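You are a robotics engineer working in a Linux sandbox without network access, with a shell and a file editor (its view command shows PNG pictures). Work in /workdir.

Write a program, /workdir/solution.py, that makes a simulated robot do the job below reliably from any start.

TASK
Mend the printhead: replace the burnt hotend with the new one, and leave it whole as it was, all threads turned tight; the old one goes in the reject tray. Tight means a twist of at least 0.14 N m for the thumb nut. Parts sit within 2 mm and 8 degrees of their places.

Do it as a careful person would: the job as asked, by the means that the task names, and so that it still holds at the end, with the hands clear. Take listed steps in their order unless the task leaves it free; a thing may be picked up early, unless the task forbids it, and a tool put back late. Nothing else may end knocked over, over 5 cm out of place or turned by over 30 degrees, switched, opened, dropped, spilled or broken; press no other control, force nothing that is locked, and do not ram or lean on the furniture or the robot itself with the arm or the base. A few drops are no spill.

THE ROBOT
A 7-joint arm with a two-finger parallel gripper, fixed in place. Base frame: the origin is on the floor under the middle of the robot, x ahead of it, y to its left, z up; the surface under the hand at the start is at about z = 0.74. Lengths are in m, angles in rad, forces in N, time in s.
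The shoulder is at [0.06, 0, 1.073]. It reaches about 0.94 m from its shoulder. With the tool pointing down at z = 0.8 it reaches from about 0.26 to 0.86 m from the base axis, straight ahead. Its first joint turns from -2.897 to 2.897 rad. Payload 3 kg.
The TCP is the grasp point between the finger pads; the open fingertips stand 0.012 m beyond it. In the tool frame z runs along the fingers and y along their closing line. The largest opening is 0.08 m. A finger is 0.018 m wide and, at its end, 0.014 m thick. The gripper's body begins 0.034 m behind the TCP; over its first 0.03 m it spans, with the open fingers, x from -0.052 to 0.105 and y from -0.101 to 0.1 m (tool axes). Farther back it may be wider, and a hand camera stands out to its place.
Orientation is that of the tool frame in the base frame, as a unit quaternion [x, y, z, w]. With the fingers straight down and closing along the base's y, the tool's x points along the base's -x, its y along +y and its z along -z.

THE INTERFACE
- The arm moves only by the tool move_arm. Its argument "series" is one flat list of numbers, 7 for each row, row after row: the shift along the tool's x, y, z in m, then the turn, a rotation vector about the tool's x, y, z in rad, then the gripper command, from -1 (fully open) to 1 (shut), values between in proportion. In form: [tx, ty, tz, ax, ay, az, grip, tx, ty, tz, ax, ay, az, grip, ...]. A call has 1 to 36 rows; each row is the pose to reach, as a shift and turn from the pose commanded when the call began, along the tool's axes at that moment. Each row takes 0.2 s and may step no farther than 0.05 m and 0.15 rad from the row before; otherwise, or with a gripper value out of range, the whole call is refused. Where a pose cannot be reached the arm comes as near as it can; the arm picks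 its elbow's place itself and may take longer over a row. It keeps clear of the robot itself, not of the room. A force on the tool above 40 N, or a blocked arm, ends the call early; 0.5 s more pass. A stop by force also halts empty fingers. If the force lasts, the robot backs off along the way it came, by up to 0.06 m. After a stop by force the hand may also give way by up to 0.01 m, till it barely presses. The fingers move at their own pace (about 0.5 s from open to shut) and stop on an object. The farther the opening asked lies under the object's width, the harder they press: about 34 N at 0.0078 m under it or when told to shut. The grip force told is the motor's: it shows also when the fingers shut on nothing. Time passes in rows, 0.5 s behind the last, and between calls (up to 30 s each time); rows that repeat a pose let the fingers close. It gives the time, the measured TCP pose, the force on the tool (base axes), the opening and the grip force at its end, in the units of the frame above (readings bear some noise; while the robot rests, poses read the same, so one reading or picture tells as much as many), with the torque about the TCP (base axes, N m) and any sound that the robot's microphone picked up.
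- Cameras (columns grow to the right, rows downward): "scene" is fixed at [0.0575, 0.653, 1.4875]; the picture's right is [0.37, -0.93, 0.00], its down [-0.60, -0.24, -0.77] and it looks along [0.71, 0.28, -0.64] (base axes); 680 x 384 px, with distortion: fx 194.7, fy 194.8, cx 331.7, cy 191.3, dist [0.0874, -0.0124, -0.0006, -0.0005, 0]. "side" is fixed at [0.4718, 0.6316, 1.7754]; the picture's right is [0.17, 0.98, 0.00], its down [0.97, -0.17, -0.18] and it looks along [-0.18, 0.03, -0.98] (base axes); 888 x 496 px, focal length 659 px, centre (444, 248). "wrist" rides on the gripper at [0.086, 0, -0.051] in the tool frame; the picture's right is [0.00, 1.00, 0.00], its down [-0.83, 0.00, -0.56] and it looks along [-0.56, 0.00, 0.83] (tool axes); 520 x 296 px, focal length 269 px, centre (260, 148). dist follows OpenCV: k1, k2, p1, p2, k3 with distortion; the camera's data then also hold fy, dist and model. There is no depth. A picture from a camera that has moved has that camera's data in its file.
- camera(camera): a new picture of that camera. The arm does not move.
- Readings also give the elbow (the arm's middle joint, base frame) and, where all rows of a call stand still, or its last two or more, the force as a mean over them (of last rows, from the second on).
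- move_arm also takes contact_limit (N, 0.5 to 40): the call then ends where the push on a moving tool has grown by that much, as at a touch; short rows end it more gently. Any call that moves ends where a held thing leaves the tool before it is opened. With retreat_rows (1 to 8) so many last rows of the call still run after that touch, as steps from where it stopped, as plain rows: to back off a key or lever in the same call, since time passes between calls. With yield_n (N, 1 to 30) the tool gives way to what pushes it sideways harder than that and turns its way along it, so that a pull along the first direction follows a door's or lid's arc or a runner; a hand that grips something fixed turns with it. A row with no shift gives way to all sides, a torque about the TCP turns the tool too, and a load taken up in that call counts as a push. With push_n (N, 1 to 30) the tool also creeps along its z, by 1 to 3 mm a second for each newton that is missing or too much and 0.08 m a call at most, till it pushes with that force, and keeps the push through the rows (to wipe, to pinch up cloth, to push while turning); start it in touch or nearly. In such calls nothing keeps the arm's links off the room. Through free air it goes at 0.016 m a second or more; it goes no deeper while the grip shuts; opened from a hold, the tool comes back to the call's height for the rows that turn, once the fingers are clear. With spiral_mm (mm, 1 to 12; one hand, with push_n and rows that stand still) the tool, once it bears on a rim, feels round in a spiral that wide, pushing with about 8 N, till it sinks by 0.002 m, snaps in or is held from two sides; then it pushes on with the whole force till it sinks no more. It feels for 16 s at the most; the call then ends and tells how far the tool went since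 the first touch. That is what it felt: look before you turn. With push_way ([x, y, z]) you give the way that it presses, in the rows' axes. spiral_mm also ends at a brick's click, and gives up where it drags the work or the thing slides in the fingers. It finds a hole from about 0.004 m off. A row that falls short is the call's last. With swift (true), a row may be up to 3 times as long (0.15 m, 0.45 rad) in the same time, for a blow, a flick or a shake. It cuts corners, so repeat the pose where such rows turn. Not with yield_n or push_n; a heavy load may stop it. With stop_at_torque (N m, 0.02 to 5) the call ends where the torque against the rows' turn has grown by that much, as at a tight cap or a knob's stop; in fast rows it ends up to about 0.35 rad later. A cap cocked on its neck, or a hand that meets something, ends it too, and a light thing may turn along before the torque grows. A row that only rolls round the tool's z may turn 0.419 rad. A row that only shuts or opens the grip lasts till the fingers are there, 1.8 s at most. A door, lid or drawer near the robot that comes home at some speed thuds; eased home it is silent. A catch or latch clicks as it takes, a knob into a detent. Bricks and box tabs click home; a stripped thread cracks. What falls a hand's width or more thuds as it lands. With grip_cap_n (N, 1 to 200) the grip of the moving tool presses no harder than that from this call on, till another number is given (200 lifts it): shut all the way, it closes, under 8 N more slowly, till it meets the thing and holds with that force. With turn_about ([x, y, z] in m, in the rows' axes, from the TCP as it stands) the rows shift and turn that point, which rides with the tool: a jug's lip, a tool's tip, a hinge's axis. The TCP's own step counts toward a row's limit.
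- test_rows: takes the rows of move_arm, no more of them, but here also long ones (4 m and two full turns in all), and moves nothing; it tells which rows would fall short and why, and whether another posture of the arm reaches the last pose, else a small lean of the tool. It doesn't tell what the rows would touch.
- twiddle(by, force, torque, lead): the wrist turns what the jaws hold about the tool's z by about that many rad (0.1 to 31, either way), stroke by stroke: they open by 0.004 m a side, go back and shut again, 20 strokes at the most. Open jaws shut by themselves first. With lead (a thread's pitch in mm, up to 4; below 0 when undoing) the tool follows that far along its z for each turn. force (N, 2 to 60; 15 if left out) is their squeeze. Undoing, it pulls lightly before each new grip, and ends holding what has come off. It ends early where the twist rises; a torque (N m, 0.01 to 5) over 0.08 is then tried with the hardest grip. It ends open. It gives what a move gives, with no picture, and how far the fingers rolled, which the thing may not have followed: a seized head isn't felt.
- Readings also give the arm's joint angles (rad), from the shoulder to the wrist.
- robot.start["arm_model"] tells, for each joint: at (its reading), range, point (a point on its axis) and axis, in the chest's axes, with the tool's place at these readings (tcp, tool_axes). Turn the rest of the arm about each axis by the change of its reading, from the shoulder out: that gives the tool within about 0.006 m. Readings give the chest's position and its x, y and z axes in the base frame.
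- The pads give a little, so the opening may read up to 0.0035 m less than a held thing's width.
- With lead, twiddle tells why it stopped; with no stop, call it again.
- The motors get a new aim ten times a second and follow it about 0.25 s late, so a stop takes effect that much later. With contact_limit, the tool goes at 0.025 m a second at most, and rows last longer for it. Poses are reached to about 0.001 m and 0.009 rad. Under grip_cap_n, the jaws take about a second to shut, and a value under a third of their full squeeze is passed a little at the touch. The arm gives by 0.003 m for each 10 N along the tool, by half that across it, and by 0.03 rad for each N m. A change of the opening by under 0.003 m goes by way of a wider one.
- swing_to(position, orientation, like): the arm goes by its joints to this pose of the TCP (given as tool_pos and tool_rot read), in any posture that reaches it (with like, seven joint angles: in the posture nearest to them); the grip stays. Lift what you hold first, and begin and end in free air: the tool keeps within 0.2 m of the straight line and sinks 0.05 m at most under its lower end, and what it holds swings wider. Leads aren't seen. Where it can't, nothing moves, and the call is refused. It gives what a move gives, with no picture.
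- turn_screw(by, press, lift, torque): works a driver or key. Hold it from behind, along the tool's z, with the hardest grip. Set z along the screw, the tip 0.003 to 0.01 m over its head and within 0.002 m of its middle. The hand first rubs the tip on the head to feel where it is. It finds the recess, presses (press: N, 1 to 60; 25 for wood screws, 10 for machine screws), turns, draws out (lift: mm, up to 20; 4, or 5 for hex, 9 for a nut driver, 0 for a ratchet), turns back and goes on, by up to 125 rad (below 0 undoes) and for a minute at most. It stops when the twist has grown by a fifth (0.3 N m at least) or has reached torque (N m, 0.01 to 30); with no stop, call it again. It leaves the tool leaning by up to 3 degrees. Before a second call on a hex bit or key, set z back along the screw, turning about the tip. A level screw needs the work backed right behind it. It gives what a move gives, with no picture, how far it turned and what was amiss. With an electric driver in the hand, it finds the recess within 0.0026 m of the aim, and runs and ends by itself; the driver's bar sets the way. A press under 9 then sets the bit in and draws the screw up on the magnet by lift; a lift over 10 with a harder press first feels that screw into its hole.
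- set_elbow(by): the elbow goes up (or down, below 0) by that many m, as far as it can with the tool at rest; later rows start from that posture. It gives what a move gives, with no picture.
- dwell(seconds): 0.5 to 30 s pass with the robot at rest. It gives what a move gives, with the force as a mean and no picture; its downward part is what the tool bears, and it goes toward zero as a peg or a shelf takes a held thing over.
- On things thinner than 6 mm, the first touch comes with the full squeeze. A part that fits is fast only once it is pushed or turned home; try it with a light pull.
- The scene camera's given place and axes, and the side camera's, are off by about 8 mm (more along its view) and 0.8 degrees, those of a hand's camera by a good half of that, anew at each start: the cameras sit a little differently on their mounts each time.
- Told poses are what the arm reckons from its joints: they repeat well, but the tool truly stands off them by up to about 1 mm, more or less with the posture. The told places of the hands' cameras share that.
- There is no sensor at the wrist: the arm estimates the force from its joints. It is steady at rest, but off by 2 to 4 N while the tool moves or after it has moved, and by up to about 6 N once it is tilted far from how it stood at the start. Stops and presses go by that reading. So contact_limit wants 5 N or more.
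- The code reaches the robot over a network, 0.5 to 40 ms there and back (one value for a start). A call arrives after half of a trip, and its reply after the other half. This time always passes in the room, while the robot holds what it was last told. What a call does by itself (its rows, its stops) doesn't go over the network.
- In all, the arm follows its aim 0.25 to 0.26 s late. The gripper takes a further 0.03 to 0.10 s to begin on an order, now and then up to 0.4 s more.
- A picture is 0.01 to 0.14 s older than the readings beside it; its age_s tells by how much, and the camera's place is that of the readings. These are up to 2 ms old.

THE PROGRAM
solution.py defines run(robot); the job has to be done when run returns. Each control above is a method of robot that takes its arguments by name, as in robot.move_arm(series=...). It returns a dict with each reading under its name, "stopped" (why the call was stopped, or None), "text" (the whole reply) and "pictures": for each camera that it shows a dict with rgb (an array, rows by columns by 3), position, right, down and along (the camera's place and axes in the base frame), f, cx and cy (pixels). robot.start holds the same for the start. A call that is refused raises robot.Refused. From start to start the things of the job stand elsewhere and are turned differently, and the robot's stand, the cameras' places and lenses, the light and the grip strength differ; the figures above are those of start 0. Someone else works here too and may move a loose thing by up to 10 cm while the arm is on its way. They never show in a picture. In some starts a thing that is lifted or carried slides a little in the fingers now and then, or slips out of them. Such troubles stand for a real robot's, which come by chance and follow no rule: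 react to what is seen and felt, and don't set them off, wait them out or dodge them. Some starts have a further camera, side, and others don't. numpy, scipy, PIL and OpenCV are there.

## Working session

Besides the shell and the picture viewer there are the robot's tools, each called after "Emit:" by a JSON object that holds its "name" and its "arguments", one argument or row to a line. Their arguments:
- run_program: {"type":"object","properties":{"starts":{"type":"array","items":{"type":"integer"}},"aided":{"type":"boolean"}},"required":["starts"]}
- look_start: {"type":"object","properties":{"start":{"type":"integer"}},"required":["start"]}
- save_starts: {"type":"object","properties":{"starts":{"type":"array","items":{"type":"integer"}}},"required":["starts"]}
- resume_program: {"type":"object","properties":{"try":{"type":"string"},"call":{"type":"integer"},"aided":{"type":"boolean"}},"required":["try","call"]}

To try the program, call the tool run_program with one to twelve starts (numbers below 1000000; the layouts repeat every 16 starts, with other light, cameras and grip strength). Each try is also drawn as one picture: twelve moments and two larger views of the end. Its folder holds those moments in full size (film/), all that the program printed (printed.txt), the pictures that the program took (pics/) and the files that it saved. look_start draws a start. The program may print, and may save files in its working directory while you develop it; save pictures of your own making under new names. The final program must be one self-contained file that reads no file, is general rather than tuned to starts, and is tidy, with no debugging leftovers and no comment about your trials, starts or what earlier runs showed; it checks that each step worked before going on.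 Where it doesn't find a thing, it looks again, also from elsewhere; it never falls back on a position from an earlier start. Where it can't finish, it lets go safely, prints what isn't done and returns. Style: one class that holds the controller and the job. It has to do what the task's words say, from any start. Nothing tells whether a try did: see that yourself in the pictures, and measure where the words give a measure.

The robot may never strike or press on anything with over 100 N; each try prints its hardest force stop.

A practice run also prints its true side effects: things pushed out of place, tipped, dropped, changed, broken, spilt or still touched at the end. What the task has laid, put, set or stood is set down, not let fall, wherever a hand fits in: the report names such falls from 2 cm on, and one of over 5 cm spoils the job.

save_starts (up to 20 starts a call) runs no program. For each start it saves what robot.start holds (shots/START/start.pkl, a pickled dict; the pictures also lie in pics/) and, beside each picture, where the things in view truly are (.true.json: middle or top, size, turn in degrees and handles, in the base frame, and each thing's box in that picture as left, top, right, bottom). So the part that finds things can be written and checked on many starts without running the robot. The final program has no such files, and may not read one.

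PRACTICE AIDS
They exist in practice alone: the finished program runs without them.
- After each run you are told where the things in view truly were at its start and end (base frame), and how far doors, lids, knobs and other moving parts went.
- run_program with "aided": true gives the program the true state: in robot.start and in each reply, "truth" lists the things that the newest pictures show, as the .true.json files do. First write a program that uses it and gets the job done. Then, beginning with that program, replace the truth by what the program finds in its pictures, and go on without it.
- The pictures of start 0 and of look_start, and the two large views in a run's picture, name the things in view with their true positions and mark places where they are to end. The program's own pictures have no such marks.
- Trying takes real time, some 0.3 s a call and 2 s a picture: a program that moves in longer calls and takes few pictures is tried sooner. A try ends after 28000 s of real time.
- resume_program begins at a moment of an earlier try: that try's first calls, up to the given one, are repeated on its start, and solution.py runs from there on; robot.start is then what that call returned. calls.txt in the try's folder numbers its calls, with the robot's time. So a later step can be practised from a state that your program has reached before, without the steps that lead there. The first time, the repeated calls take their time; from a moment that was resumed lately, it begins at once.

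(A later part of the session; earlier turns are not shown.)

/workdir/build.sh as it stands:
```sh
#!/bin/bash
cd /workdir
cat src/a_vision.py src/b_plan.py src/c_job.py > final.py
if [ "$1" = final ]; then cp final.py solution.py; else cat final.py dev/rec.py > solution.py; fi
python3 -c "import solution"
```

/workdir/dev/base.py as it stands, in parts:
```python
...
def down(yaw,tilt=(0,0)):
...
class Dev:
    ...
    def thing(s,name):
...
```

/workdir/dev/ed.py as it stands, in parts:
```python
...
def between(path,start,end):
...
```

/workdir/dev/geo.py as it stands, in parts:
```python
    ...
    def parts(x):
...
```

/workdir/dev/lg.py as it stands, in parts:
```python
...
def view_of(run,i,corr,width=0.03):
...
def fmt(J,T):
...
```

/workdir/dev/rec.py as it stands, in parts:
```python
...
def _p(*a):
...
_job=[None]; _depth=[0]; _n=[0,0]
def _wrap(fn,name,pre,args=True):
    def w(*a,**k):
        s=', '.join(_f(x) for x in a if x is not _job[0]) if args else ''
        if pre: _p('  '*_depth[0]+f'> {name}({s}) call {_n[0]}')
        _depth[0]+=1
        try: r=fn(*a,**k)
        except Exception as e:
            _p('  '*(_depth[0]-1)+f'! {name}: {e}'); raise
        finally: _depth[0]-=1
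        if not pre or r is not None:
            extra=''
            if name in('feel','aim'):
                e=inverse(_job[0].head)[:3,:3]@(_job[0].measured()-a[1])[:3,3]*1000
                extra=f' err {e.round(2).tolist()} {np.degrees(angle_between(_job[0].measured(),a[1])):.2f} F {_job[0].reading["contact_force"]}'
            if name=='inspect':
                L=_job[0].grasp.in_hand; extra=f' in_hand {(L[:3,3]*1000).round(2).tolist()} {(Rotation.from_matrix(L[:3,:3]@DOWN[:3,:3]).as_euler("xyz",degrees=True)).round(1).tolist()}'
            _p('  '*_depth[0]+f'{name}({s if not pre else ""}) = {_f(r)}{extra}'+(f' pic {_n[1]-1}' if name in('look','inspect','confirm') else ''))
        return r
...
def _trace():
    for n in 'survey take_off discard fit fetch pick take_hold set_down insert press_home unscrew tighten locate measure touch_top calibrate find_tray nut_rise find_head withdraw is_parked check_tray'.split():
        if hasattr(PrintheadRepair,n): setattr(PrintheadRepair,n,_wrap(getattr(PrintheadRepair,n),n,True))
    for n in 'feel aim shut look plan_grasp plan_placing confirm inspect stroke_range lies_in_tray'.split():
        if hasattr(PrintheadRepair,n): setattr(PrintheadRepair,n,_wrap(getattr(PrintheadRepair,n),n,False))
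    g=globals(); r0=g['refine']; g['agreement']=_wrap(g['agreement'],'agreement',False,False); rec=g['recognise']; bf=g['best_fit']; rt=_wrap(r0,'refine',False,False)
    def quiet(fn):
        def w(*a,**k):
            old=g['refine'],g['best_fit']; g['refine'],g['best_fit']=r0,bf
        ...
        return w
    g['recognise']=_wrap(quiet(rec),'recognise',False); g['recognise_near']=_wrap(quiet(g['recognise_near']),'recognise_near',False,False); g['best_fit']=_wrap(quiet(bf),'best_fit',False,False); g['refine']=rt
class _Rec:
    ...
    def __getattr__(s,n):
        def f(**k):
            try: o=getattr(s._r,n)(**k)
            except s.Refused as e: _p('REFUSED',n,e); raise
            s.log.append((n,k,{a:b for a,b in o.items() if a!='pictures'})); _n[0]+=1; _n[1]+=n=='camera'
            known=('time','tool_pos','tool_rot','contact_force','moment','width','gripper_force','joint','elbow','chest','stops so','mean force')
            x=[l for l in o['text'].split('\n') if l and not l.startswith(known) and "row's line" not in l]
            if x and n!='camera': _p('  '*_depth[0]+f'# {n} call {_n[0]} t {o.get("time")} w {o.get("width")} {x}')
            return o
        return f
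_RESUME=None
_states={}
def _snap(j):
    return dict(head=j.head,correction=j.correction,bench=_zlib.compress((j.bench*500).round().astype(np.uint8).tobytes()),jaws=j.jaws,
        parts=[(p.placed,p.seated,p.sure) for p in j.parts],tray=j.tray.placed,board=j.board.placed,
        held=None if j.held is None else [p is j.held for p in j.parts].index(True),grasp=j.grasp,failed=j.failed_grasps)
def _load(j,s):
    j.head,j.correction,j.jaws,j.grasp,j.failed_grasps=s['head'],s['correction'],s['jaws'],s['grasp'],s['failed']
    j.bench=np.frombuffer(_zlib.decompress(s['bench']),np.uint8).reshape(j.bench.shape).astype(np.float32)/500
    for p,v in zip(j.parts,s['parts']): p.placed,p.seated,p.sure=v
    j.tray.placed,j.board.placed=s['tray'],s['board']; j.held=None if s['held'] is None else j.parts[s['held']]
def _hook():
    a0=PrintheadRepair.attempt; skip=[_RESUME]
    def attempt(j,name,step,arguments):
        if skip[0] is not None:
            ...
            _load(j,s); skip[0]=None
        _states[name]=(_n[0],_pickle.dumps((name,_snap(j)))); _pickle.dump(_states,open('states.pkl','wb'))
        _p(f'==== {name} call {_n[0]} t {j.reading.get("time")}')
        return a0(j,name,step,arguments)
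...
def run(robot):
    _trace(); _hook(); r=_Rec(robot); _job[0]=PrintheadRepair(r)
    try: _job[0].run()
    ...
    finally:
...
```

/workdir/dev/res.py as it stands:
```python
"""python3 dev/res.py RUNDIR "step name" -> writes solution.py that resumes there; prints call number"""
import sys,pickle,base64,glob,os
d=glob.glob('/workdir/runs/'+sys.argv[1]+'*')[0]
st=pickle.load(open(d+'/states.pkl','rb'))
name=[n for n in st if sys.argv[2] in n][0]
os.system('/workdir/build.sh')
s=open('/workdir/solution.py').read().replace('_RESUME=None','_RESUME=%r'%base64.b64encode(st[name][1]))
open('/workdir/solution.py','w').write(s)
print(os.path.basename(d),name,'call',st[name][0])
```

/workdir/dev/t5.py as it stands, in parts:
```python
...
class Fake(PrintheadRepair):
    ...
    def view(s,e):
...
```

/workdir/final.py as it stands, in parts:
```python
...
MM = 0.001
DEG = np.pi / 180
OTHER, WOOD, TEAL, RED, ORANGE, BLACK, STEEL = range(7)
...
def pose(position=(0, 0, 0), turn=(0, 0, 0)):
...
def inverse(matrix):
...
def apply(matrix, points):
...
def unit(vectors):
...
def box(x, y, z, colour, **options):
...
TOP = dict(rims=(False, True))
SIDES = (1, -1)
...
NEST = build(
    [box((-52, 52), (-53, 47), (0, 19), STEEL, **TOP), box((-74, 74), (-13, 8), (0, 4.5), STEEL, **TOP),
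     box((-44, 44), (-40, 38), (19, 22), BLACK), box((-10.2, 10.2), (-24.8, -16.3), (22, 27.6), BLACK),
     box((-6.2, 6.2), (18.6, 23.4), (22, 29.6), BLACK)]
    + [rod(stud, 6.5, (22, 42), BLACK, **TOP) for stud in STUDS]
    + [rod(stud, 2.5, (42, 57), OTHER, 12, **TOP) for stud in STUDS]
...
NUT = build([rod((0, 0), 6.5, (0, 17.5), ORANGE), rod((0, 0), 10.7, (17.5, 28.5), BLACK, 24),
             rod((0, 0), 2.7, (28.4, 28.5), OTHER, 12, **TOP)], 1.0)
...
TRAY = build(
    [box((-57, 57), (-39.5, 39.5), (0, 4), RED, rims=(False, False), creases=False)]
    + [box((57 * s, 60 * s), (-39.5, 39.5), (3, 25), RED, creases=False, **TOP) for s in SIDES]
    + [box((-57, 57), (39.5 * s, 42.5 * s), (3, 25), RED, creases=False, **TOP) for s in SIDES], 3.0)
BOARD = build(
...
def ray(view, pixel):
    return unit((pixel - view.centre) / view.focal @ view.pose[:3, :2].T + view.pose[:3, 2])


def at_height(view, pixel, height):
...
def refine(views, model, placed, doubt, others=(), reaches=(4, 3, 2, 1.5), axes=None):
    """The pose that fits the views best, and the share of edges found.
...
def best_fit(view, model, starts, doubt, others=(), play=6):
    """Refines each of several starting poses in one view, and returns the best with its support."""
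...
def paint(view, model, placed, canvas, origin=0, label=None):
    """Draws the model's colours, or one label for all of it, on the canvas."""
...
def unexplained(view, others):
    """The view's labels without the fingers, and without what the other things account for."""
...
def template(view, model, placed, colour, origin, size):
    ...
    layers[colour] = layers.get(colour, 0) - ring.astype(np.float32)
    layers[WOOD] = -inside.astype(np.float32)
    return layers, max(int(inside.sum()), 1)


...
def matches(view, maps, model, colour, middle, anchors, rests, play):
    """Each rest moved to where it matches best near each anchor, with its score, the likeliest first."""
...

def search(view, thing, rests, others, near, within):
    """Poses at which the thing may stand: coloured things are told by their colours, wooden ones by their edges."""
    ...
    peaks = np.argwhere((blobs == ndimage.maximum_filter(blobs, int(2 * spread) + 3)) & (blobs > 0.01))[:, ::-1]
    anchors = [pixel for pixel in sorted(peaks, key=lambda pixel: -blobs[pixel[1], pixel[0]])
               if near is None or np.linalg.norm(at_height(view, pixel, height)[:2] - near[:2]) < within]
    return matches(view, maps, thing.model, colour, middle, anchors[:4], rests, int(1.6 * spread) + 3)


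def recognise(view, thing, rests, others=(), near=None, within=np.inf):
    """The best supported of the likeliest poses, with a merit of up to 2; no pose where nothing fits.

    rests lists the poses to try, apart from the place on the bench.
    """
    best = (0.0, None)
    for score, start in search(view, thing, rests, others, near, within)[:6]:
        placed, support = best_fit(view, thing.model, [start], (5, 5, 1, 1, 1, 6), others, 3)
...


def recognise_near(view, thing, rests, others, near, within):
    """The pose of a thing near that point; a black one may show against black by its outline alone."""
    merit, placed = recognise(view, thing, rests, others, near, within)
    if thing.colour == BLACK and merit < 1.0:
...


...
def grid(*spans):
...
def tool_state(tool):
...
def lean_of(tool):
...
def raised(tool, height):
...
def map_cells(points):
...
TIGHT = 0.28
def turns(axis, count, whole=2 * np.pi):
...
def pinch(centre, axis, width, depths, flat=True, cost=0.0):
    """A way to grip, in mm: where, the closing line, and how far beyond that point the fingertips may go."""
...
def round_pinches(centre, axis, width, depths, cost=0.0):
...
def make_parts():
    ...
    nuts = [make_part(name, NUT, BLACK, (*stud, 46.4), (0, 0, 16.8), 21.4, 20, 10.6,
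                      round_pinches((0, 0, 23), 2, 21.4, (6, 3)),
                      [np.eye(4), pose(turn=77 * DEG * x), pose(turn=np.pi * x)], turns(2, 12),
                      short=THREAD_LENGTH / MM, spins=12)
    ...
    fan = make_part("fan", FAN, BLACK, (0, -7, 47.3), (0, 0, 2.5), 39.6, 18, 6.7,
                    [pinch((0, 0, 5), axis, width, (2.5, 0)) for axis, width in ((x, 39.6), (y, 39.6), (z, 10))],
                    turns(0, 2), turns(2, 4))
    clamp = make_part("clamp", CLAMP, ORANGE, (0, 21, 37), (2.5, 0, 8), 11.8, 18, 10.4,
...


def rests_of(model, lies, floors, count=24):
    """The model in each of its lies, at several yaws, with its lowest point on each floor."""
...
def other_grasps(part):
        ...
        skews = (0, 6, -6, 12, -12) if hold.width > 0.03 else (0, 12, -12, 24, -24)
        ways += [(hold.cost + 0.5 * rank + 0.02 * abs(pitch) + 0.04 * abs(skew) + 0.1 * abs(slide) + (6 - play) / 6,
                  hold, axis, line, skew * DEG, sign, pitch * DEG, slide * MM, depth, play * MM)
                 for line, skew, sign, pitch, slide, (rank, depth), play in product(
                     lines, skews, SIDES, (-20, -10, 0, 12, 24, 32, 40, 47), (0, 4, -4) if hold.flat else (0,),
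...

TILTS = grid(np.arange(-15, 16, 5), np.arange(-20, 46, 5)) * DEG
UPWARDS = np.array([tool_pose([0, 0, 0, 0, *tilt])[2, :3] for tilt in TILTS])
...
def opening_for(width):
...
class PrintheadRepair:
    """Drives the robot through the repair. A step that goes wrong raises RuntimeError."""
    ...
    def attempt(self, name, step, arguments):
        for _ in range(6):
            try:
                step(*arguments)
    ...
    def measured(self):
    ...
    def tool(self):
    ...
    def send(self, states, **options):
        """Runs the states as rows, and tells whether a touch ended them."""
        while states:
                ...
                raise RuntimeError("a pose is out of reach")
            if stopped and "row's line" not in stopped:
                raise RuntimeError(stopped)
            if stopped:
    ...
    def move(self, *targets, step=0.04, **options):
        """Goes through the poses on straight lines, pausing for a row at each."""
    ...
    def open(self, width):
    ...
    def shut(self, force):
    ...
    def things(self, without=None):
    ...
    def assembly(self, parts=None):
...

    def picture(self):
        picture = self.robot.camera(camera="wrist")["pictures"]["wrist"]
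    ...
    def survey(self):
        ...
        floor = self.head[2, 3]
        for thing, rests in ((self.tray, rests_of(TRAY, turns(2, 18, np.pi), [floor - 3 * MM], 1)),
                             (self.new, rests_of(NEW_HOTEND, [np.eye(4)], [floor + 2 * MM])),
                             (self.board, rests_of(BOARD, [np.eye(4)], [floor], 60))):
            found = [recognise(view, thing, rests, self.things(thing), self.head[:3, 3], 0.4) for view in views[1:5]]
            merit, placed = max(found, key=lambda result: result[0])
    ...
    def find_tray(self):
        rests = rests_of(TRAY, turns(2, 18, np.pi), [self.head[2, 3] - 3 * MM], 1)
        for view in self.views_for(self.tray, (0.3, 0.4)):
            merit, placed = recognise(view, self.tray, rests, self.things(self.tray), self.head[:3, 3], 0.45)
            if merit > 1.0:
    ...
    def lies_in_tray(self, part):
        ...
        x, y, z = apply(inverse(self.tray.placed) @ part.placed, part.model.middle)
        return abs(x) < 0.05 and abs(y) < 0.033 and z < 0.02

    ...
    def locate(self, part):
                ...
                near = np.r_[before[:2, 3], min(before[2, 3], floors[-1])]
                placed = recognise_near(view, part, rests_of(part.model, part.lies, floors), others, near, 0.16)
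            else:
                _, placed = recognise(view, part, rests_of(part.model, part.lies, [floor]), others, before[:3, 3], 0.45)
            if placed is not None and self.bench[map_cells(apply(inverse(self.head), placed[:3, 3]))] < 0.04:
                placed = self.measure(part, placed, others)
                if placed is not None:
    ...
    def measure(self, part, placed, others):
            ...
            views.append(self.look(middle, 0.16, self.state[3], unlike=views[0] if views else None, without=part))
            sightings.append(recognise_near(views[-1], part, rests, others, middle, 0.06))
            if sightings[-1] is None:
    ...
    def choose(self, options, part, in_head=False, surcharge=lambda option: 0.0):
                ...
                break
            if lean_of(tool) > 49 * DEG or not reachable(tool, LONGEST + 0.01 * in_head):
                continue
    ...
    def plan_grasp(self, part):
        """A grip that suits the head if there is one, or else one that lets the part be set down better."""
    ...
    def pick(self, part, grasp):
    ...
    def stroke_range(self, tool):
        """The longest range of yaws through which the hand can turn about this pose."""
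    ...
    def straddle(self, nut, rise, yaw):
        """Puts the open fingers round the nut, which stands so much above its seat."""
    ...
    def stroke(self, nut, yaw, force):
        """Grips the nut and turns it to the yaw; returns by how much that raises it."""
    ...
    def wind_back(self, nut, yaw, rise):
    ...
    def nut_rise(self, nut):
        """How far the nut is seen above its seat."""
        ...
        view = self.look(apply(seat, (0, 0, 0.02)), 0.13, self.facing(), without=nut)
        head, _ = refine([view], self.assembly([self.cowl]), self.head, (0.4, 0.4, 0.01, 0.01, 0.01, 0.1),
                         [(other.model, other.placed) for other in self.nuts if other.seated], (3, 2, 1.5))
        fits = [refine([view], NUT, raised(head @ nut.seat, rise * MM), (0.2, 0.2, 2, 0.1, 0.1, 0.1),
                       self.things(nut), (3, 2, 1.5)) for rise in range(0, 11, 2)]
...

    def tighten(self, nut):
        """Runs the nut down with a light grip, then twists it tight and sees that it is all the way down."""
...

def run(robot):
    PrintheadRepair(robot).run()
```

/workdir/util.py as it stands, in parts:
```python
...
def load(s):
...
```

```bash
cd /workdir && cat dev/lg.py; cat dev/ed.py; python3 dev/m.py 018_start13 "[70,73,74,75,76,77]" 1.0 3 "(0,0,520,296)"; ls runs/018_start13/pics | head -5; cat runs/018_start13/pics/$(ls runs/018_start13/pics | grep json | sed -n 3p)
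```

```text
"""Views of a recorded run, from its pics folder."""
import sys,glob,json,cv2,numpy as np
sys.path.insert(0,'/workdir')
from final import *
from mont import mont
def files(run):
    fs=[f for f in glob.glob('/workdir/runs/'+run+'/pics/*.png') if '/000_' not in f]
    return sorted(fs,key=lambda f:int(f.split('/')[-1].split('_')[0]))
def pic(run,i):
    f=files(run)[i]; d=json.load(open(f[:-4]+'.json')); d['rgb']=cv2.imread(f)[:,:,::-1].copy(); return d
def overlay(view,items,sc=2,crop=None,rgb=None,others=()):
    im=np.clip(view.image if rgb is None else rgb,0,255).astype(np.uint8)[:,:,::-1]
    x0,y0,x1,y1=crop or (0,0,im.shape[1],im.shape[0])
    im=cv2.resize(im[y0:y1,x0:x1],None,fx=sc,fy=sc,interpolation=cv2.INTER_CUBIC)
    for k,(m,p) in enumerate(items):
        _,px,_=visible_edges(view,m,p,[*others,*[it for j,it in enumerate(items) if j!=k]])
        for q in (px-(x0,y0)+0.5)*sc-0.5: cv2.circle(im,(int(round(q[0])),int(round(q[1]))),1 if sc>3 else 0,[(0,255,0),(255,255,0),(0,255,255),(255,0,255)][k%4],-1)
    return im
def calibrated(run):
    """A job with head and correction, from the survey's pictures."""
    import os,pickle
    J=PrintheadRepair(Record(start=dict(tool_pos=[.4,0,1],tool_rot=[0,1,0,0])))
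    for p in J.parts: p.seated=p.sure=p is not J.new
    c=f'/tmp/cal_{run}.pkl'
    if not os.path.exists(c):
        whole=Record(model=J.assembly(),colour=TEAL); vs=[view_of(run,i,np.eye(4)) for i in (1,6,7,8,9)]
        _,placed=recognise(vs[0],whole,rests_of(whole.model,[np.eye(4)],[BENCH],36))
        placed,_=best_fit(vs[0],whole.model,[placed,placed@HALF_TURN@pose((0,1.5*MM,0))],(5,5,5,.1,.1,4),play=3)
        J.place_head(pose((*placed[:2,3],0.7394),(0,0,heading(placed)))); J.calibrate(vs); J.calibrate(vs)
        pickle.dump((J.head,J.correction),open(c,'wb'))
    h,J.correction=pickle.load(open(c,'rb')); J.place_head(h); return J
def view_of(run,i,corr,width=0.03):
    p=pic(run,i); v=make_view(p,corr); v.rgb=p['rgb']
    cam=pose(CAMERA); cam[:3,:3]=np.c_[[0,1,0],np.cross(unit(SIGHT),[0,1,0])*-1,unit(SIGHT)]
    if np.linalg.det(cam[:3,:3])<0: cam[:3,1]*=-1
    v.tool=v.told@inverse(cam); v.fingers=[(FINGER,v.tool@f@pose((0,width/2,0))) for f in (np.eye(4),HALF_TURN)]
    return v
def fmt(J,T):
    L=inverse(J.head)@T; return '%s %s'%((L[:3,3]*1000).round(1).tolist(),Rotation.from_matrix(L[:3,:3]).as_euler('ZXY',degrees=True).round(1).tolist())
A,B,C='/workdir/src/a_vision.py','/workdir/src/b_plan.py','/workdir/src/c_job.py'
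def sub(path,pairs):
    s=open(path).read()
    for a,b in pairs:
        assert s.count(a)==1,(s.count(a),a[:70])
        s=s.replace(a,b)
    open(path,'w').write(s)
def between(path,start,end):
    s=open(path).read(); i=s.index(start); j=s.index(end,i) if end else len(s); return s[i:j]
000_scene.json
000_scene.png
000_side.json
000_side.png
000_wrist.json
{"position": [-0.0227, 0.4027, 1.0694], "right": [0.0, 1.0, -0.0029], "down": [0.8265, 0.0017, 0.5629], "along": [0.5629, -0.0025, -0.8264], "f": 268.7, "cx": 260.0, "cy": 148.0, "age_s": 0.03}
```

View /workdir/pics/a.png

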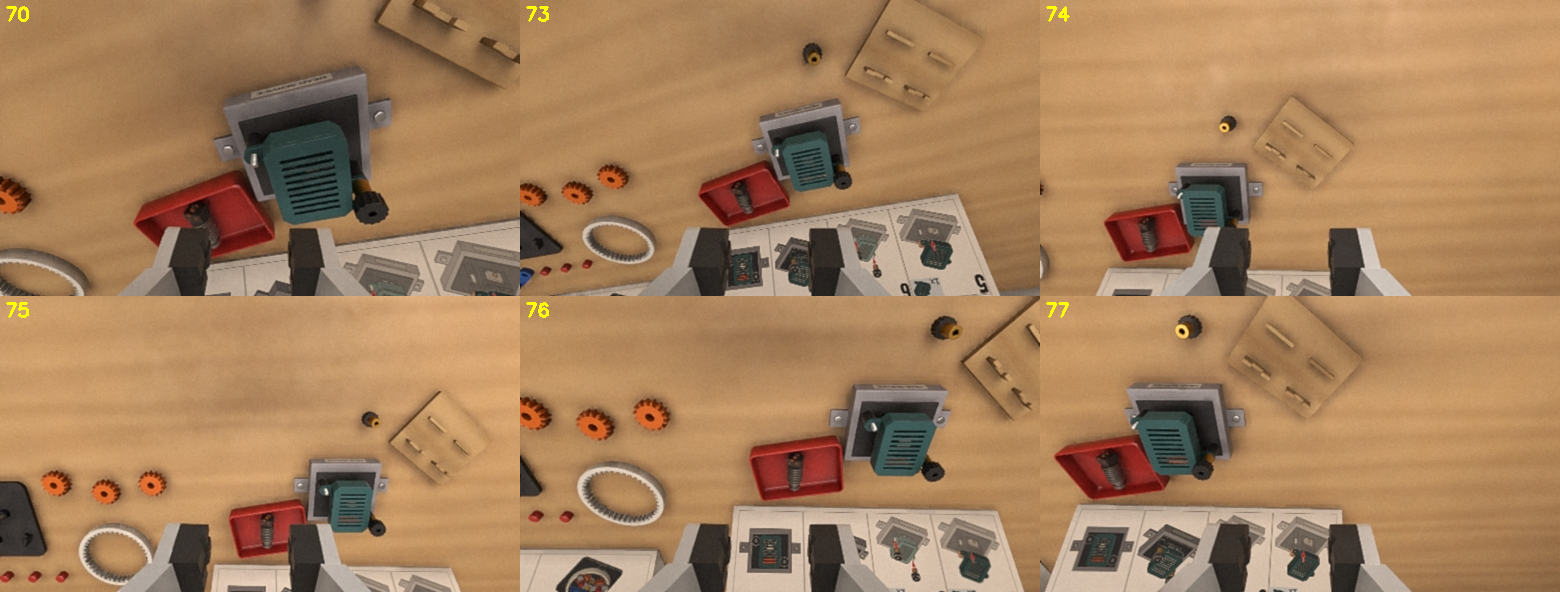

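```bash
cd /workdir && cat >> dev/lg.py <<'EOF'
def job_at(run,step):
    import pickle,zlib
    st=pickle.load(open(f'/workdir/runs/{run}/states.pkl','rb')); name=[n for n in st if step in n][0]; _,s=pickle.loads(st[name][1])
    j=PrintheadRepair(Record(start=dict(tool_pos=[.4,0,1],tool_rot=[0,1,0,0])))
    j.head,j.correction,j.jaws,j.grasp,j.failed_grasps=s['head'],s['correction'],s['jaws'],s['grasp'],s['failed']
    j.bench=np.frombuffer(zlib.decompress(s['bench']),np.uint8).reshape(j.bench.shape).astype(np.float32)/500
    for p,v in zip(j.parts,s['parts']): p.placed,p.seated,p.sure=v
    j.tray.placed,j.board.placed=s['tray'],s['board']; j.held=None if s['held'] is None else j.parts[s['held']]
    return j
EOF
cat > dev/t9.py <<'EOF'
from dev.lg import *
import time
run='018_start13'; J=job_at(run,'front thumb nut' if 0 else 'fit the front'); nut=J.nuts[0]; J.held=None; nut.sure=False
others=J.things(nut); rests=rests_of(NUT,nut.lies,[J.head[2,3]])
ims=[]
for i in (73,74,75,76,77):
    v=view_of(run,i,J.correction,0.03); t=time.time()
    res=search(v,nut,rests,others,J.head[:3,3],0.45)
    print(i,time.time()-t)
    for sc,p in res[:6]:
        q,s=best_fit(v,NUT,[p],(5,5,1,1,1,6),others,3); print('   ',round(sc,2),round(s,2),fmt(J,q))
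    lab=unexplained(v,others); pal=np.array([(0,0,0),(90,150,200),(160,160,0),(0,0,255),(0,160,255),(70,70,70),(220,220,220)],np.uint8)
    ims.append(pal[lab])
cv2.imwrite('pics/a.png',np.vstack([np.hstack(ims[:3]),np.hstack(ims[3:]+[ims[0]*0])]))
EOF
python3 -m dev.t9
```

```text
73 0.2948012351989746
    0.49 0.54 [-185.9, 350.0, 6.9] [-0.8, 77.1, -0.0]
    0.46 0.46 [-199.9, 337.3, 6.5] [16.9, 76.8, 0.1]
    0.46 0.49 [-176.7, 348.5, 6.7] [-20.0, 76.5, -0.1]
    0.44 0.49 [-194.3, 343.8, 6.7] [27.0, 77.0, -0.1]
    0.38 0.44 [-211.1, 341.8, 6.8] [49.7, 77.2, 0.2]
    0.33 0.41 [-172.0, 346.4, 6.7] [-33.2, 76.6, -0.0]
74 0.28881120681762695
    0.03 0.0 [-35.6, 42.8, 6.6] [2.0, 76.9, 0.1]
    0.03 0.73 [-19.1, 17.1, 6.6] [-79.0, 77.0, -0.1]
    0.03 0.42 [-42.0, 10.9, 0.1] [44.8, -0.1, -0.1]
    0.03 0.41 [-41.9, 10.7, 0.1] [89.7, -0.2, 0.0]
    0.03 0.42 [-42.0, 10.9, 0.1] [134.8, -0.1, 0.1]
    0.03 0.41 [-41.9, 10.7, 0.1] [179.7, 0.0, 0.2]
75 0.2910599708557129
    0.1 0.64 [44.2, 38.6, 28.6] [-104.0, -0.5, 179.7]
    0.1 0.64 [44.2, 38.6, 28.6] [-59.0, -0.6, -179.9]
    0.1 0.64 [44.2, 38.6, 28.6] [-14.0, -0.3, -179.5]
    0.1 0.64 [44.2, 38.6, 28.6] [31.0, 0.1, -179.4]
    0.1 0.64 [44.2, 38.6, 28.6] [76.0, 0.5, -179.7]
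    0.1 0.64 [44.2, 38.6, 28.6] [121.0, 0.6, 179.9]
76 0.3204774856567383
    0.53 0.54 [-251.3, 347.1, 7.0] [34.2, 76.8, 0.2]
    0.51 0.51 [-243.7, 347.2, 6.7] [15.1, 76.8, 0.0]
    0.49 0.38 [-254.2, 344.3, 6.9] [45.4, 76.8, 0.0]
    0.42 0.38 [-255.2, 341.3, 6.9] [54.0, 76.8, -0.2]
    0.41 0.41 [-236.4, 347.5, 6.5] [-1.2, 76.5, -0.0]
    0.33 0.33 [-258.7, 334.0, 6.7] [75.4, 76.9, 0.1]
77 0.32875776290893555
    0.35 0.51 [-139.3, 347.3, 6.8] [-18.0, 77.0, -0.1]
    0.34 0.53 [-132.7, 343.7, 6.7] [-32.7, 76.7, -0.1]
    0.33 0.49 [-148.5, 343.4, 6.3] [-0.1, 76.6, 0.1]
    0.29 0.47 [-151.6, 342.7, 6.4] [12.2, 76.6, -0.1]
    0.29 0.49 [94.1, 276.8, 6.6] [-11.3, 77.0, 0.1]
    0.26 0.6 [102.9, 251.4, 6.5] [-36.3, 77.2, -0.1]
```

View /workdir/pics/a.png

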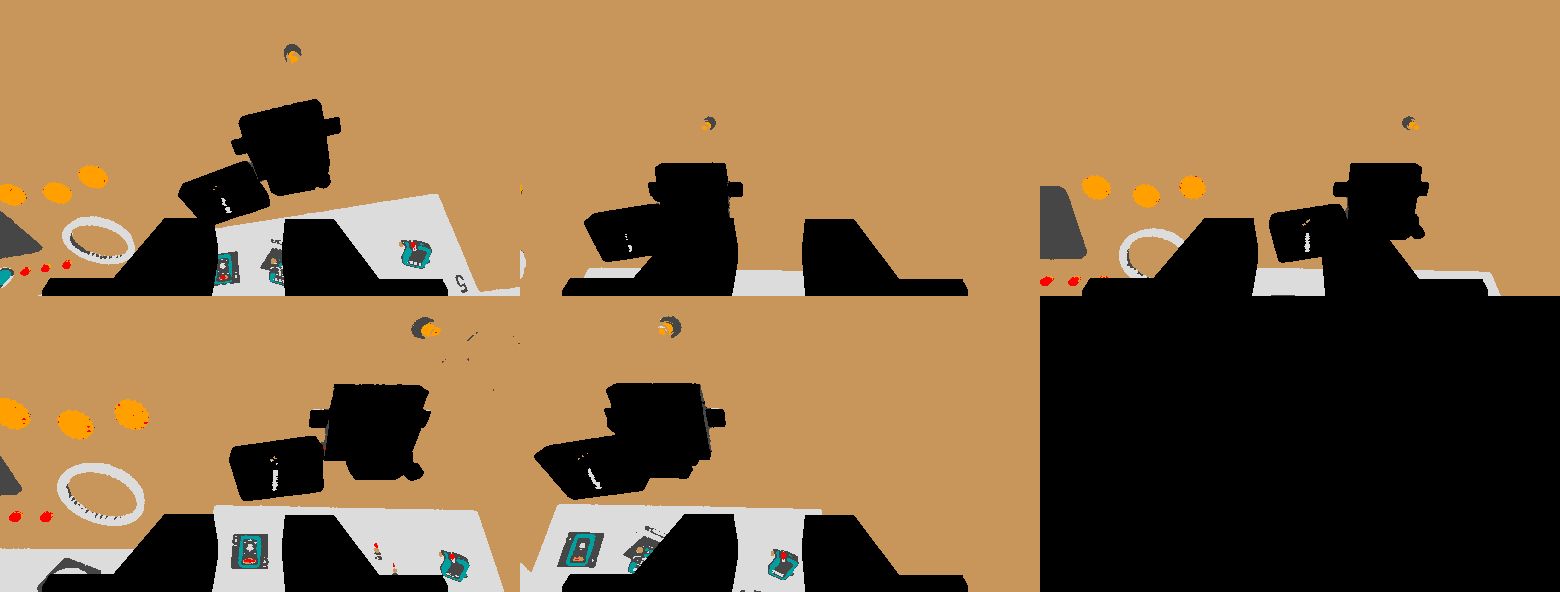

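```bash
cd /workdir && cat > dev/t10.py <<'EOF'
from dev.lg import *
import final
run='018_start13'; J=job_at(run,'fit the front'); nut=J.nuts[0]; J.held=None; nut.sure=False
others=J.things(nut); rests=rests_of(NUT,nut.lies,[J.head[2,3]])
v=view_of(run,74,J.correction,0.03)
m0=final.matches
def m(view,maps,model,colour,middle,anchors,rests,play):
    print('anchors',anchors,play)
    for a in anchors:
        r=m0(view,maps,model,colour,middle,[a],rests,play); print(a,[(round(s,2),fmt(J,p)) for s,p in r[:2]])
    return m0(view,maps,model,colour,middle,anchors,rests,play)
final.matches=m
search(v,nut,rests,others,J.head[:3,3],0.45)
lab=unexplained(v,others)
print('\n'.join(''.join(' .trOBs'[x] for x in row) for row in lab[112:136,174:200]))
T=J.head@pose((-0.030,-0.1159,0.0287),(np.pi,0,0))
d=paint(v,NUT,T,np.zeros_like(lab))
print('\n'.join(''.join(' .trOBs'[x] for x in row) for row in d[112:136,174:200]))
EOF
python3 -m dev.t10
```

```text
anchors [array([191, 121]), array([208, 200]), array([209, 211]), array([  0, 192])] 7
[191 121] [(-0.12, '[-28.3, -113.9, 28.5] [-120.0, 0.0, 180.0]'), (-0.12, '[-28.3, -113.9, 28.5] [-75.0, 0.0, -180.0]')]
[208 200] [(0.03, '[-42.2, 32.1, 6.5] [-0.0, 77.0, 0.0]'), (0.03, '[-22.1, 15.5, 6.5] [-75.0, 77.0, 0.0]')]
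[209 211] [(0.03, '[-44.4, 11.7, 0.0] [45.0, 0.0, 0.0]'), (0.03, '[-44.4, 11.7, 0.0] [90.0, 0.0, 0.0]')]
[  0 192] [(-0.01, '[298.6, -24.8, 6.5] [-135.0, 77.0, 0.0]'), (-0.01, '[294.6, -26.6, 6.5] [-150.0, 77.0, 0.0]')]
..........................
..........................
..........................
..........................
..............B...........
.............BBBBBB.......
...........BBBBBBBBB......
..........BBBBBBBBBBB.....
..............BBBBBBB.....
...........BBBBBBBBBBB....
...........OOOOBBBBBBB....
............OOOOBBBBBB....
..............OOOBBBBB....
..............OOOBBBB.....
........OOOO...OOBBBB.....
........OOOOO..OOBBB......
........OOOOO...BBB.......
.........OOO....BB........
..........................
..........................
..........................
..........................
..........................
..........................
                          
                          
                          
            BBBBBB        
          BBBBBBBBBB      
         BBBBBBBBBBBB     
        BBBBBBBBBBBBBB    
       BBBBBOOOBBBBBBB    
      BBBBBOOOOOBBBBBBB   
      BBBOOOOOOOOBBBBBB   
      BBOOOOOOOOOOBBBBB   
      BOOOOOOOOOOOBBBBB   
      OOOOOOOOOOOOOBBBB   
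     OOOOOOOOOOOOOBBBBB   
     OOOOOOOOOOOOOBBBB    
     OOOOOOOOOOOOOBBBB    
     OOOOOOOOOOOOBBBB     
      OOOOOOOOOOBBBB      
      OOOOOOOOOBBB        
        OOOOOOBBB         
          O               
                          
                          
                          
```

```bash
cd /workdir && cat > /tmp/e.py <<'EOF'
from dev.ed import *
sub(A,[
('''    layers[WOOD] = -inside.astype(np.float32)
''','''    layers[WOOD] = -(cv2.erode(inside, np.ones((3, 3), np.uint8)) * (drawn != ORANGE)).astype(np.float32)
'''),
('''    [box((-57, 57), (-39.5, 39.5), (0, 4), RED, rims=(False, False), creases=False)]
    + [box((57 * s, 60 * s), (-39.5, 39.5), (3, 25), RED, creases=False, **TOP) for s in SIDES]
    + [box((-57, 57), (39.5 * s, 42.5 * s), (3, 25), RED, creases=False, **TOP) for s in SIDES], 3.0)''',
'''    [box((-57, 57), (-39.5, 39.5), (0, 4), RED, rims=(False, False), creases=False)]
    + [box((57 * s, 60 * s), (-39.5, 39.5), (0, 22.5), RED, creases=False, **TOP) for s in SIDES]
    + [box((-57, 57), (39.5 * s, 42.5 * s), (0, 22.5), RED, creases=False, **TOP) for s in SIDES], 3.0)'''),
('def search(view, thing, rests, others, near, within):','def search(view, thing, rests, others, oddness):'),
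('''    anchors = [pixel for pixel in sorted(peaks, key=lambda pixel: -blobs[pixel[1], pixel[0]])
               if near is None or np.linalg.norm(at_height(view, pixel, height)[:2] - near[:2]) < within]
    return matches(view, maps, thing.model, colour, middle, anchors[:4], rests, int(1.6 * spread) + 3)
''','''    promise = np.array([blobs[y, x] - oddness(at_height(view, (x, y), height)) for x, y in peaks])
    anchors = [peaks[k] for k in np.argsort(-promise)[:4] if np.isfinite(promise[k])]
    found = matches(view, maps, thing.model, colour, middle, anchors, rests, int(1.6 * spread) + 3)
    return sorted(((score - oddness(apply(placed, middle)), placed) for score, placed in found),
                  key=lambda result: -result[0])
'''),
('''def recognise(view, thing, rests, others=(), near=None, within=np.inf):''','''def recognise(view, thing, rests, others=(), oddness=lambda point: 0.0):'''),
('''    rests lists the poses to try, apart from the place on the bench.
''','''    rests lists the poses to try, apart from the place on the bench; oddness tells what speaks against a place.
'''),
('search(view, thing, rests, others, near, within)[:6]','search(view, thing, rests, others, oddness)[:6]'),
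('def recognise_near(view, thing, rests, others, near, within):','def recognise_near(view, thing, rests, others, oddness, near):'),
('merit, placed = recognise(view, thing, rests, others, near, within)','merit, placed = recognise(view, thing, rests, others, oddness)'),
('''    return unit((pixel - view.centre) / view.focal''','''    return unit((pixel - view.centre) / view.focal'''),
])
sub(B,[
('''                      round_pinches((0, 0, 23), 2, 21.4, (6, 3)),
''','''                      round_pinches((0, 0, 23), 2, 21.4, (8, 6, 4.5)) + round_pinches((0, 0, 19), 2, 21.4, (4.5,), 1),
'''),
('''                    [pinch((0, 0, 5), axis, width, (2.5, 0)) for axis, width in ((x, 39.6), (y, 39.6), (z, 10))],
                    turns(0, 2), turns(2, 4))''',
'''                    [pinch(5 * z + offset * np.cross(axis, z), axis, 39.6, (2.5, 0, -3), cost=abs(offset) / 30)
                     for axis in (x, y) for offset in (0, 14, -14)] + [pinch((0, 0, 5), z, 10, (2.5, 0))],
                    turns(0, 4), turns(2, 4))'''),
('''        ways += [(hold.cost + 0.5 * rank + 0.02 * abs(pitch) + 0.04 * abs(skew) + 0.1 * abs(slide) + (6 - play) / 6,
                  hold, axis, line, skew * DEG, sign, pitch * DEG, slide * MM, depth, play * MM)
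''','''        ways += [(hold.cost + 0.5 * rank + 3 * abs(line[2]) + 0.02 * abs(pitch) + 0.04 * abs(skew) + 0.1 * abs(slide)
                  + (6 - play) / 6, hold, axis, line, skew * DEG, sign, pitch * DEG, slide * MM, depth, play * MM)
'''),
('TILTS = grid(np.arange(-15, 16, 5), np.arange(-20, 46, 5)) * DEG','TILTS = grid(np.arange(-15, 16, 5), np.arange(-40, 51, 5)) * DEG'),
])
old=between(C,'    def tighten(self, nut):','\n\ndef run(robot)')
sub(C,[
('''        for _ in range(6):
            try:''','''        for _ in range(8):
            try:'''),
("(self.tray, rests_of(TRAY, turns(2, 18, np.pi), [floor - 3 * MM], 1))","(self.tray, rests_of(TRAY, turns(2, 18, np.pi), [floor], 1))"),
("rests = rests_of(TRAY, turns(2, 18, np.pi), [self.head[2, 3] - 3 * MM], 1)","rests = rests_of(TRAY, turns(2, 18, np.pi), [self.head[2, 3]], 1)"),
("found = [recognise(view, thing, rests, self.things(thing), self.head[:3, 3], 0.4) for view in views[1:5]]",
 "found = [recognise(view, thing, rests, self.things(thing), self.oddness(middle, 0.4))\n                     for view in views[1:5]]"),
("merit, placed = recognise(view, self.tray, rests, self.things(self.tray), self.head[:3, 3], 0.45)",
 "merit, placed = recognise(view, self.tray, rests, self.things(self.tray), self.oddness(self.head[:3, 3]))"),
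("return abs(x) < 0.05 and abs(y) < 0.033 and z < 0.02","return abs(x) < 0.05 and abs(y) < 0.033 and z < 0.021"),
('''    def picture(self):''','''    def oddness(self, centre, radius=0.45):
        """Rates places for a search round the centre: the leaflet is out, and other things' places are unlikely."""
        def rate(point):
            height = self.bench[map_cells(apply(inverse(self.head), point))]
            return np.inf if height > 0.04 or np.linalg.norm((point - centre)[:2]) > radius else 7 * height
        return rate

    def picture(self):'''),
('''                placed = recognise_near(view, part, rests_of(part.model, part.lies, floors), others, near, 0.16)
            else:
                _, placed = recognise(view, part, rests_of(part.model, part.lies, [floor]), others, before[:3, 3], 0.45)
            if placed is not None and self.bench[map_cells(apply(inverse(self.head), placed[:3, 3]))] < 0.04:
''','''                rests = rests_of(part.model, part.lies, floors)
                placed = recognise_near(view, part, rests, others, self.oddness(near, 0.16), near)
            else:
                rests = rests_of(part.model, part.lies, [floor])
                _, placed = recognise(view, part, rests, others, self.oddness(before[:3, 3]))
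            if placed is not None:
'''),
("recognise_near(views[-1], part, rests, others, middle, 0.06)","recognise_near(views[-1], part, rests, others, self.oddness(middle, 0.06), middle)"),
("if lean_of(tool) > 49 * DEG","if lean_of(tool) > 51 * DEG"),
('''        head, _ = refine([view], self.assembly([self.cowl]), self.head, (0.4, 0.4, 0.01, 0.01, 0.01, 0.1),
                         [(other.model, other.placed) for other in self.nuts if other.seated], (3, 2, 1.5))
''','''        covers = [(part.model, part.placed) for part in self.parts if part.seated]
        head, _ = refine([view], NEST, self.head, (0.4, 0.4, 0.01, 0.01, 0.01, 0.1), covers, (3, 2, 1.5))
'''),
(old,'''    def resists(self, nut):
        """Whether the nut stops a short, slow turn made with the hardest grip."""
        self.shut(200)
        series = [value for k in range(1, 6) for value in (0.0, 0.0, 0.0, 0.0, 0.0, 0.05 * k, 1.0)]
        self.reading = self.robot.move_arm(series=series, stop_at_torque=TIGHT)
        stopped = "torque grew" in (self.reading["stopped"] or "")
        self.state[3] = tool_state(self.measured())[3]
        self.open(opening_for(nut.width) + 2 * MM)
        return stopped

    def tighten(self, nut):
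        """Runs the nut down with a light grip until it twice resists the full twist, and sees that it is down."""
        first, last = self.stroke_range(self.head @ nut.seat @ nut.grip)
        rise = max(0.0, self.nut_rise(nut))
        self.straddle(nut, rise, last)
        for _ in range(int(75 / (last - first)) + 1):
            gain = max(self.stroke(nut, first, 16), -rise)
            rise += gain
            self.wind_back(nut, last, gain)
            if rise < 0.1 * MM and self.resists(nut) and self.resists(nut):
                self.move(raised(self.tool(), 0.025), step=0.008)
                if self.nut_rise(nut) < 1.2 * MM:
                    return
                break
        self.pick(nut, self.plan_grasp(nut))
        raise RuntimeError(f"the {nut.name} did not run down its thread")
'''),
])
EOF
PYTHONPATH=. python3 /tmp/e.py && ./build.sh && sed -i 's/J.head\[:3,3\],0.45)/J.oddness(J.head[:3,3]))/' dev/t9.py && python3 -m dev.t9 | head -24; cat dev/t8.py
```

```text
73 0.33414554595947266
    0.44 0.87 [-30.1, -115.6, 28.4] [-119.1, -0.3, -179.6]
    0.44 0.87 [-30.1, -115.6, 28.4] [-74.1, 0.0, -179.5]
    0.44 0.87 [-30.1, -115.6, 28.4] [-29.1, 0.4, -179.7]
    0.44 0.87 [-30.1, -115.6, 28.4] [15.9, 0.5, 180.0]
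    0.44 0.87 [-30.1, -115.6, 28.4] [60.9, 0.3, 179.6]
    0.44 0.87 [-30.1, -115.6, 28.4] [105.9, -0.0, 179.5]
74 0.3062911033630371
    0.36 0.77 [-29.9, -115.4, 28.2] [-118.6, 0.4, -179.0]
    0.36 0.77 [-29.9, -115.4, 28.2] [-73.6, 1.0, -179.6]
    0.36 0.77 [-29.9, -115.4, 28.2] [-28.6, 1.0, 179.6]
    0.36 0.77 [-29.9, -115.4, 28.2] [16.4, 0.4, 179.0]
    0.36 0.77 [-29.9, -115.4, 28.2] [61.4, -0.4, 179.0]
    0.36 0.77 [-29.9, -115.4, 28.2] [106.4, -1.0, 179.6]
75 0.29872894287109375
    0.36 0.86 [-31.4, -115.3, 28.3] [-138.6, -0.7, 180.0]
    0.36 0.86 [-31.4, -115.3, 28.3] [-93.6, -0.5, -179.5]
    0.36 0.86 [-31.4, -115.3, 28.3] [-48.6, -0.0, -179.3]
    0.36 0.86 [-31.4, -115.3, 28.3] [-3.6, 0.5, -179.5]
    0.36 0.86 [-31.4, -115.3, 28.3] [41.4, 0.7, -180.0]
    0.36 0.86 [-31.4, -115.3, 28.3] [86.4, 0.5, 179.5]
76 0.35420989990234375
    0.59 0.93 [-31.3, -115.6, 28.2] [-134.9, -0.3, 179.7]
    0.59 0.93 [-31.3, -115.6, 28.2] [-89.9, -0.4, -180.0]
import sys,pickle,time; sys.path[:0]=['/workdir']
from solution import *
import solution as S
D=pickle.load(open('/workdir/dev/t5.pkl','rb'))
for s in map(int,sys.argv[1:]):
    j=PrintheadRepair(Record(start=dict(tool_pos=[.4,0,1],tool_rot=[0,1,0,0]))); S._job[0]=j
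    j.head,j.bench,j.new.placed,j.tray.placed,j.board.placed=D[s]; j.new.sure=True; t0=time.time()
    try: g=j.plan_grasp(j.new)
    except RuntimeError as e: print(s,e,round(time.time()-t0,1)); continue
    G=j.ground(j.new); F=finger_points(g.width,g.opening); L=inverse(j.new.placed)@g.tool
    print(s,S._f(g),'open %.1f'%(g.opening*1e3),'tip in part',(apply(L,(0,0,TIP))*1e3).round(1),'line',L[:3,1].round(2),'stretch %.3f'%stretch_of(g.tool),
      'gaps',[round(1e3*gap(G,h,g.tool,F),1) for h in (G.tight,G.snug,G.wide)],'hand %.1f'%(1e3*gap(G,G.wide,g.tool,HAND)),round(time.time()-t0,1))
    if not g.usual:
        j.grasp=g; j.held=j.new; T=j.plan_placing(j.new,j.free_spots(j.new)); print('     ->',S._f(T),S._f(T@g.in_hand),round(time.time()-t0,1))
```

```bash
cd /workdir && cat > /tmp/e.py <<'EOF'
from dev.ed import *
sub(C,[
('''        series = [value for k in range(1, 6) for value in (0.0, 0.0, 0.0, 0.0, 0.0, 0.05 * k, 1.0)]
        self.reading = self.robot.move_arm(series=series, stop_at_torque=TIGHT)
        stopped = "torque grew" in (self.reading["stopped"] or "")
        self.state[3] = tool_state(self.measured())[3]
''','''        stopped = self.send([self.state - (0, 0, 0, 0.05 * k, 0, 0) for k in range(1, 6)], stop_at_torque=TIGHT)
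'''),
('''            if stopped and "row's line" not in stopped:
                raise RuntimeError(stopped)''','''            if stopped and "row's line" not in stopped and "torque grew" not in stopped:
                raise RuntimeError(stopped)'''),
('"""Runs the states as rows, and tells whether a touch ended them."""','"""Runs the states as rows, and tells whether a touch or a twist ended them."""'),
])
s=open('dev/rec.py').read()
s=s.replace("_RESUME=None\n","""_RESUME=None
_DROP=None
_drop=dict(arm=False,done=set(),step='',rng=None)
def _drops():
    t0=PrintheadRepair.travel
    def travel(j,target):
        d=_drop
        if d['rng'] is None: d['rng']=np.random.default_rng(int(abs(j.robot.start['pictures']['wrist']['rgb'].sum()) if 'wrist' in j.robot.start.get('pictures',{}) else 1)+_DROP.get('seed',0))
        if j.held is not None and d['step'] not in d['done'] and any(w in d['step'] for w in _DROP['steps']):
            d['done'].add(d['step']); d['arm']=d['rng'].random()<_DROP['p']
        try: return t0(j,target)
        finally: d['arm']=False
    PrintheadRepair.travel=travel
""")
s=s.replace("""        def f(**k):
            try: o=getattr(s._r,n)(**k)
""","""        def f(**k):
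            if n=='move_arm' and _drop['arm']:
                _drop['arm']=False; R=np.reshape(k['series'],(-1,7)); c=int(_drop['rng'].integers(1,max(2,len(R)-2))); R=np.r_[R,R[-1:],R[-1:],R[-1:],R[-1:]][:c+5].copy()
                R[c:c+2,6]=1-2*min(0.08,_job[0].reading['width']+0.012)/0.08; _p('INJECTED DROP',_job[0].held.name,'row',c,'of',len(k['series'])//7); print('(injected drop of',_job[0].held.name,')')
                o=s._r.move_arm(series=R.ravel().tolist(),grip_cap_n=200); _n[0]+=1
                return {**o,'stopped':'the held thing left the tool'}
            try: o=getattr(s._r,n)(**k)
""")
s=s.replace("        _p(f'==== {name} call","        _drop['step']=name; _p(f'==== {name} call")
s=s.replace("    _trace(); _hook(); r=","    _trace(); _hook(); _DROP and _drops(); r=")
s=s.replace("stroke_range lies_in_tray'","stroke_range lies_in_tray resists'")
s=s.replace("_states[name]=(","_states[name+f' @{_n[0]}']=(").replace("""        _drop['step']=name;""","""        _drop['step']=name;""")
s=s.replace("""        _depth[0]+=1
        try: r=fn(*a,**k)
        except Exception as e:
            _p('  '*(_depth[0]-1)+f'! {name}: {e}'); raise
""","""        if name in('locate','pick','set_down') and 'states' not in str(_drop['step']): _states[f"{_drop['step']} /{name} @{_n[0]}"]=(_n[0],_pickle.dumps((_drop['step'],_snap(_job[0])))); _pickle.dump(_states,open('states.pkl','wb'))
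        _depth[0]+=1
        try: r=fn(*a,**k)
        except Exception as e:
            if getattr(e,'_told',0)==0: _p('  '*(_depth[0]-1)+f'! {name}: {e}')
            e._told=1; raise
""")
# quieter multi-start fits
s=s.replace("""    g['recognise']=_wrap(quiet(rec)""","""    for m in ('inspect','nut_rise'): setattr(PrintheadRepair,m,quiet(getattr(PrintheadRepair,m)))
    g['recognise']=_wrap(quiet(rec)""")
open('dev/rec.py','w').write(s)
EOF
PYTHONPATH=. python3 /tmp/e.py && python3 dev/res.py 018_start13 "fit the front" && grep -n "'states' not in" dev/rec.py | head -2; python3 dev/t8.py 0 2 3 4 5 8 11 12 2>&1 | cut -c1-220
```

```text
018_start13 fit the front thumb nut call 528
28:        if name in('locate','pick','set_down') and 'states' not in str(_drop['step']): _states[f"{_drop['step']} /{name} @{_n[0]}"]=(_n[0],_pickle.dumps((_drop['step'],_snap(_job[0])))); _pickle.dump(_states,open('states.pkl','wb'))
0 G(tool([-152.5, -50.5, 18.7] yaw 105.3 lean 0.7) w62.2 c0.72 False) open 73.2 tip in part [ 2.  -0.9 -4.6] line [0. 1. 0.] stretch 0.652 gaps [np.float64(5.3), np.float64(5.3), np.float64(5.3)] hand 29.4 0.1
     -> tool([-2.3, -116.3, 18.2] yaw 30.0 lean 20.0) pose([-0.4, -114.2, 11.0] zxy [30.0, -0.0, 3.3]) 0.2
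2 G(tool([-122.5, 67.2, 24.6] yaw -124.3 lean 47.0) w54.0 c3.03 False) open 65.0 tip in part [0.6 1.2 5.8] line [ 0. -1. -0.] stretch 0.714 gaps [np.float64(4.0), np.float64(-0.0), np.float64(-0.0)] hand 3.8 1.0
     -> tool([-21.5, -112.9, 27.2] yaw 180.0 lean 35.0) pose([-15.0, -114.1, 11.0] zxy [-0.0, 0.0, 2.2]) 1.0
3 G(tool([-232.8, -8.0, 16.6] yaw 129.7 lean 10.0) w20.0 c1.08 False) open 35.7 tip in part [ -2.6 -16.4  -5.8] line [-0.91  0.    0.42] stretch 0.695 gaps [np.float64(2.6), np.float64(2.6), np.float64(2.6)] hand 31.7 0.
     -> tool([-0.0, -132.6, 17.1] yaw 90.0 lean 10.0) pose([-0.0, -114.1, 11.1] zxy [0.0, 0.3, -0.8]) 0.1
4 G(tool([-73.1, -65.9, 18.1] yaw 80.6 lean 0.1) w20.0 c1.29 False) open 31.0 tip in part [  0.  -30.9  -2.4] line [-1. -0. -0.] stretch 0.649 gaps [np.float64(5.3), np.float64(5.3), np.float64(5.3)] hand 29.9 0.4
     -> tool([0.0, -142.8, 22.4] yaw 90.0 lean 10.0) pose([0.0, -114.1, 11.4] zxy [-0.0, -1.6, 0.0]) 0.4
5 G(tool([-164.1, 84.2, 25.4] yaw -59.1 lean 32.0) w54.0 c2.40 False) open 65.0 tip in part [2.1 1.2 3.7] line [-0.  1. -0.] stretch 0.708 gaps [np.float64(8.7), np.float64(8.7), np.float64(8.7)] hand 12.4 0.8
     -> tool([-12.6, -106.6, 25.7] yaw 60.0 lean 30.0) pose([-15.8, -114.5, 11.0] zxy [60.0, 0.0, 0.5]) 0.9
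8 G(tool([41.5, 101.2, 18.5] yaw -124.6 lean 24.1) w22.0 c1.64 False) open 36.8 tip in part [ 1.  -6.3 -3.1] line [-0.98 -0.21  0.  ] stretch 0.580 gaps [np.float64(2.2), np.float64(2.2), np.float64(2.2)] hand 9.6 1.2
     -> tool([0.7, -115.2, 19.4] yaw 90.0 lean 25.0) pose([0.0, -114.1, 11.1] zxy [-0.1, 0.4, -0.0]) 1.2
11 G(tool([-78.5, -44.9, 18.8] yaw 172.5 lean 12.6) w16.0 c1.48 False) open 32.8 tip in part [ 3.1 24.5 -2.4] line [0.61 0.   0.79] stretch 0.660 gaps [np.float64(2.5), np.float64(2.5), np.float64(2.5)] hand 18.9 2.2
     -> tool([-27.1, -97.4, 24.8] yaw -60.0 lean 25.0) pose([-15.4, -114.2, 14.7] zxy [28.8, 5.4, 37.7]) 2.3
12 G(tool([-74.6, -193.6, 18.8] yaw 109.3 lean 0.4) w62.2 c0.70 False) open 73.2 tip in part [-0.1 -0.9 -5. ] line [ 0. -1. -0.] stretch 0.426 gaps [np.float64(5.7), np.float64(5.7), np.float64(5.7)] hand 24.0 0.1
     -> tool([30.0, -115.0, 18.7] yaw 150.0 lean 0.0) pose([30.5, -114.2, 11.0] zxy [-30.0, 0.0, -1.5]) 0.1
```

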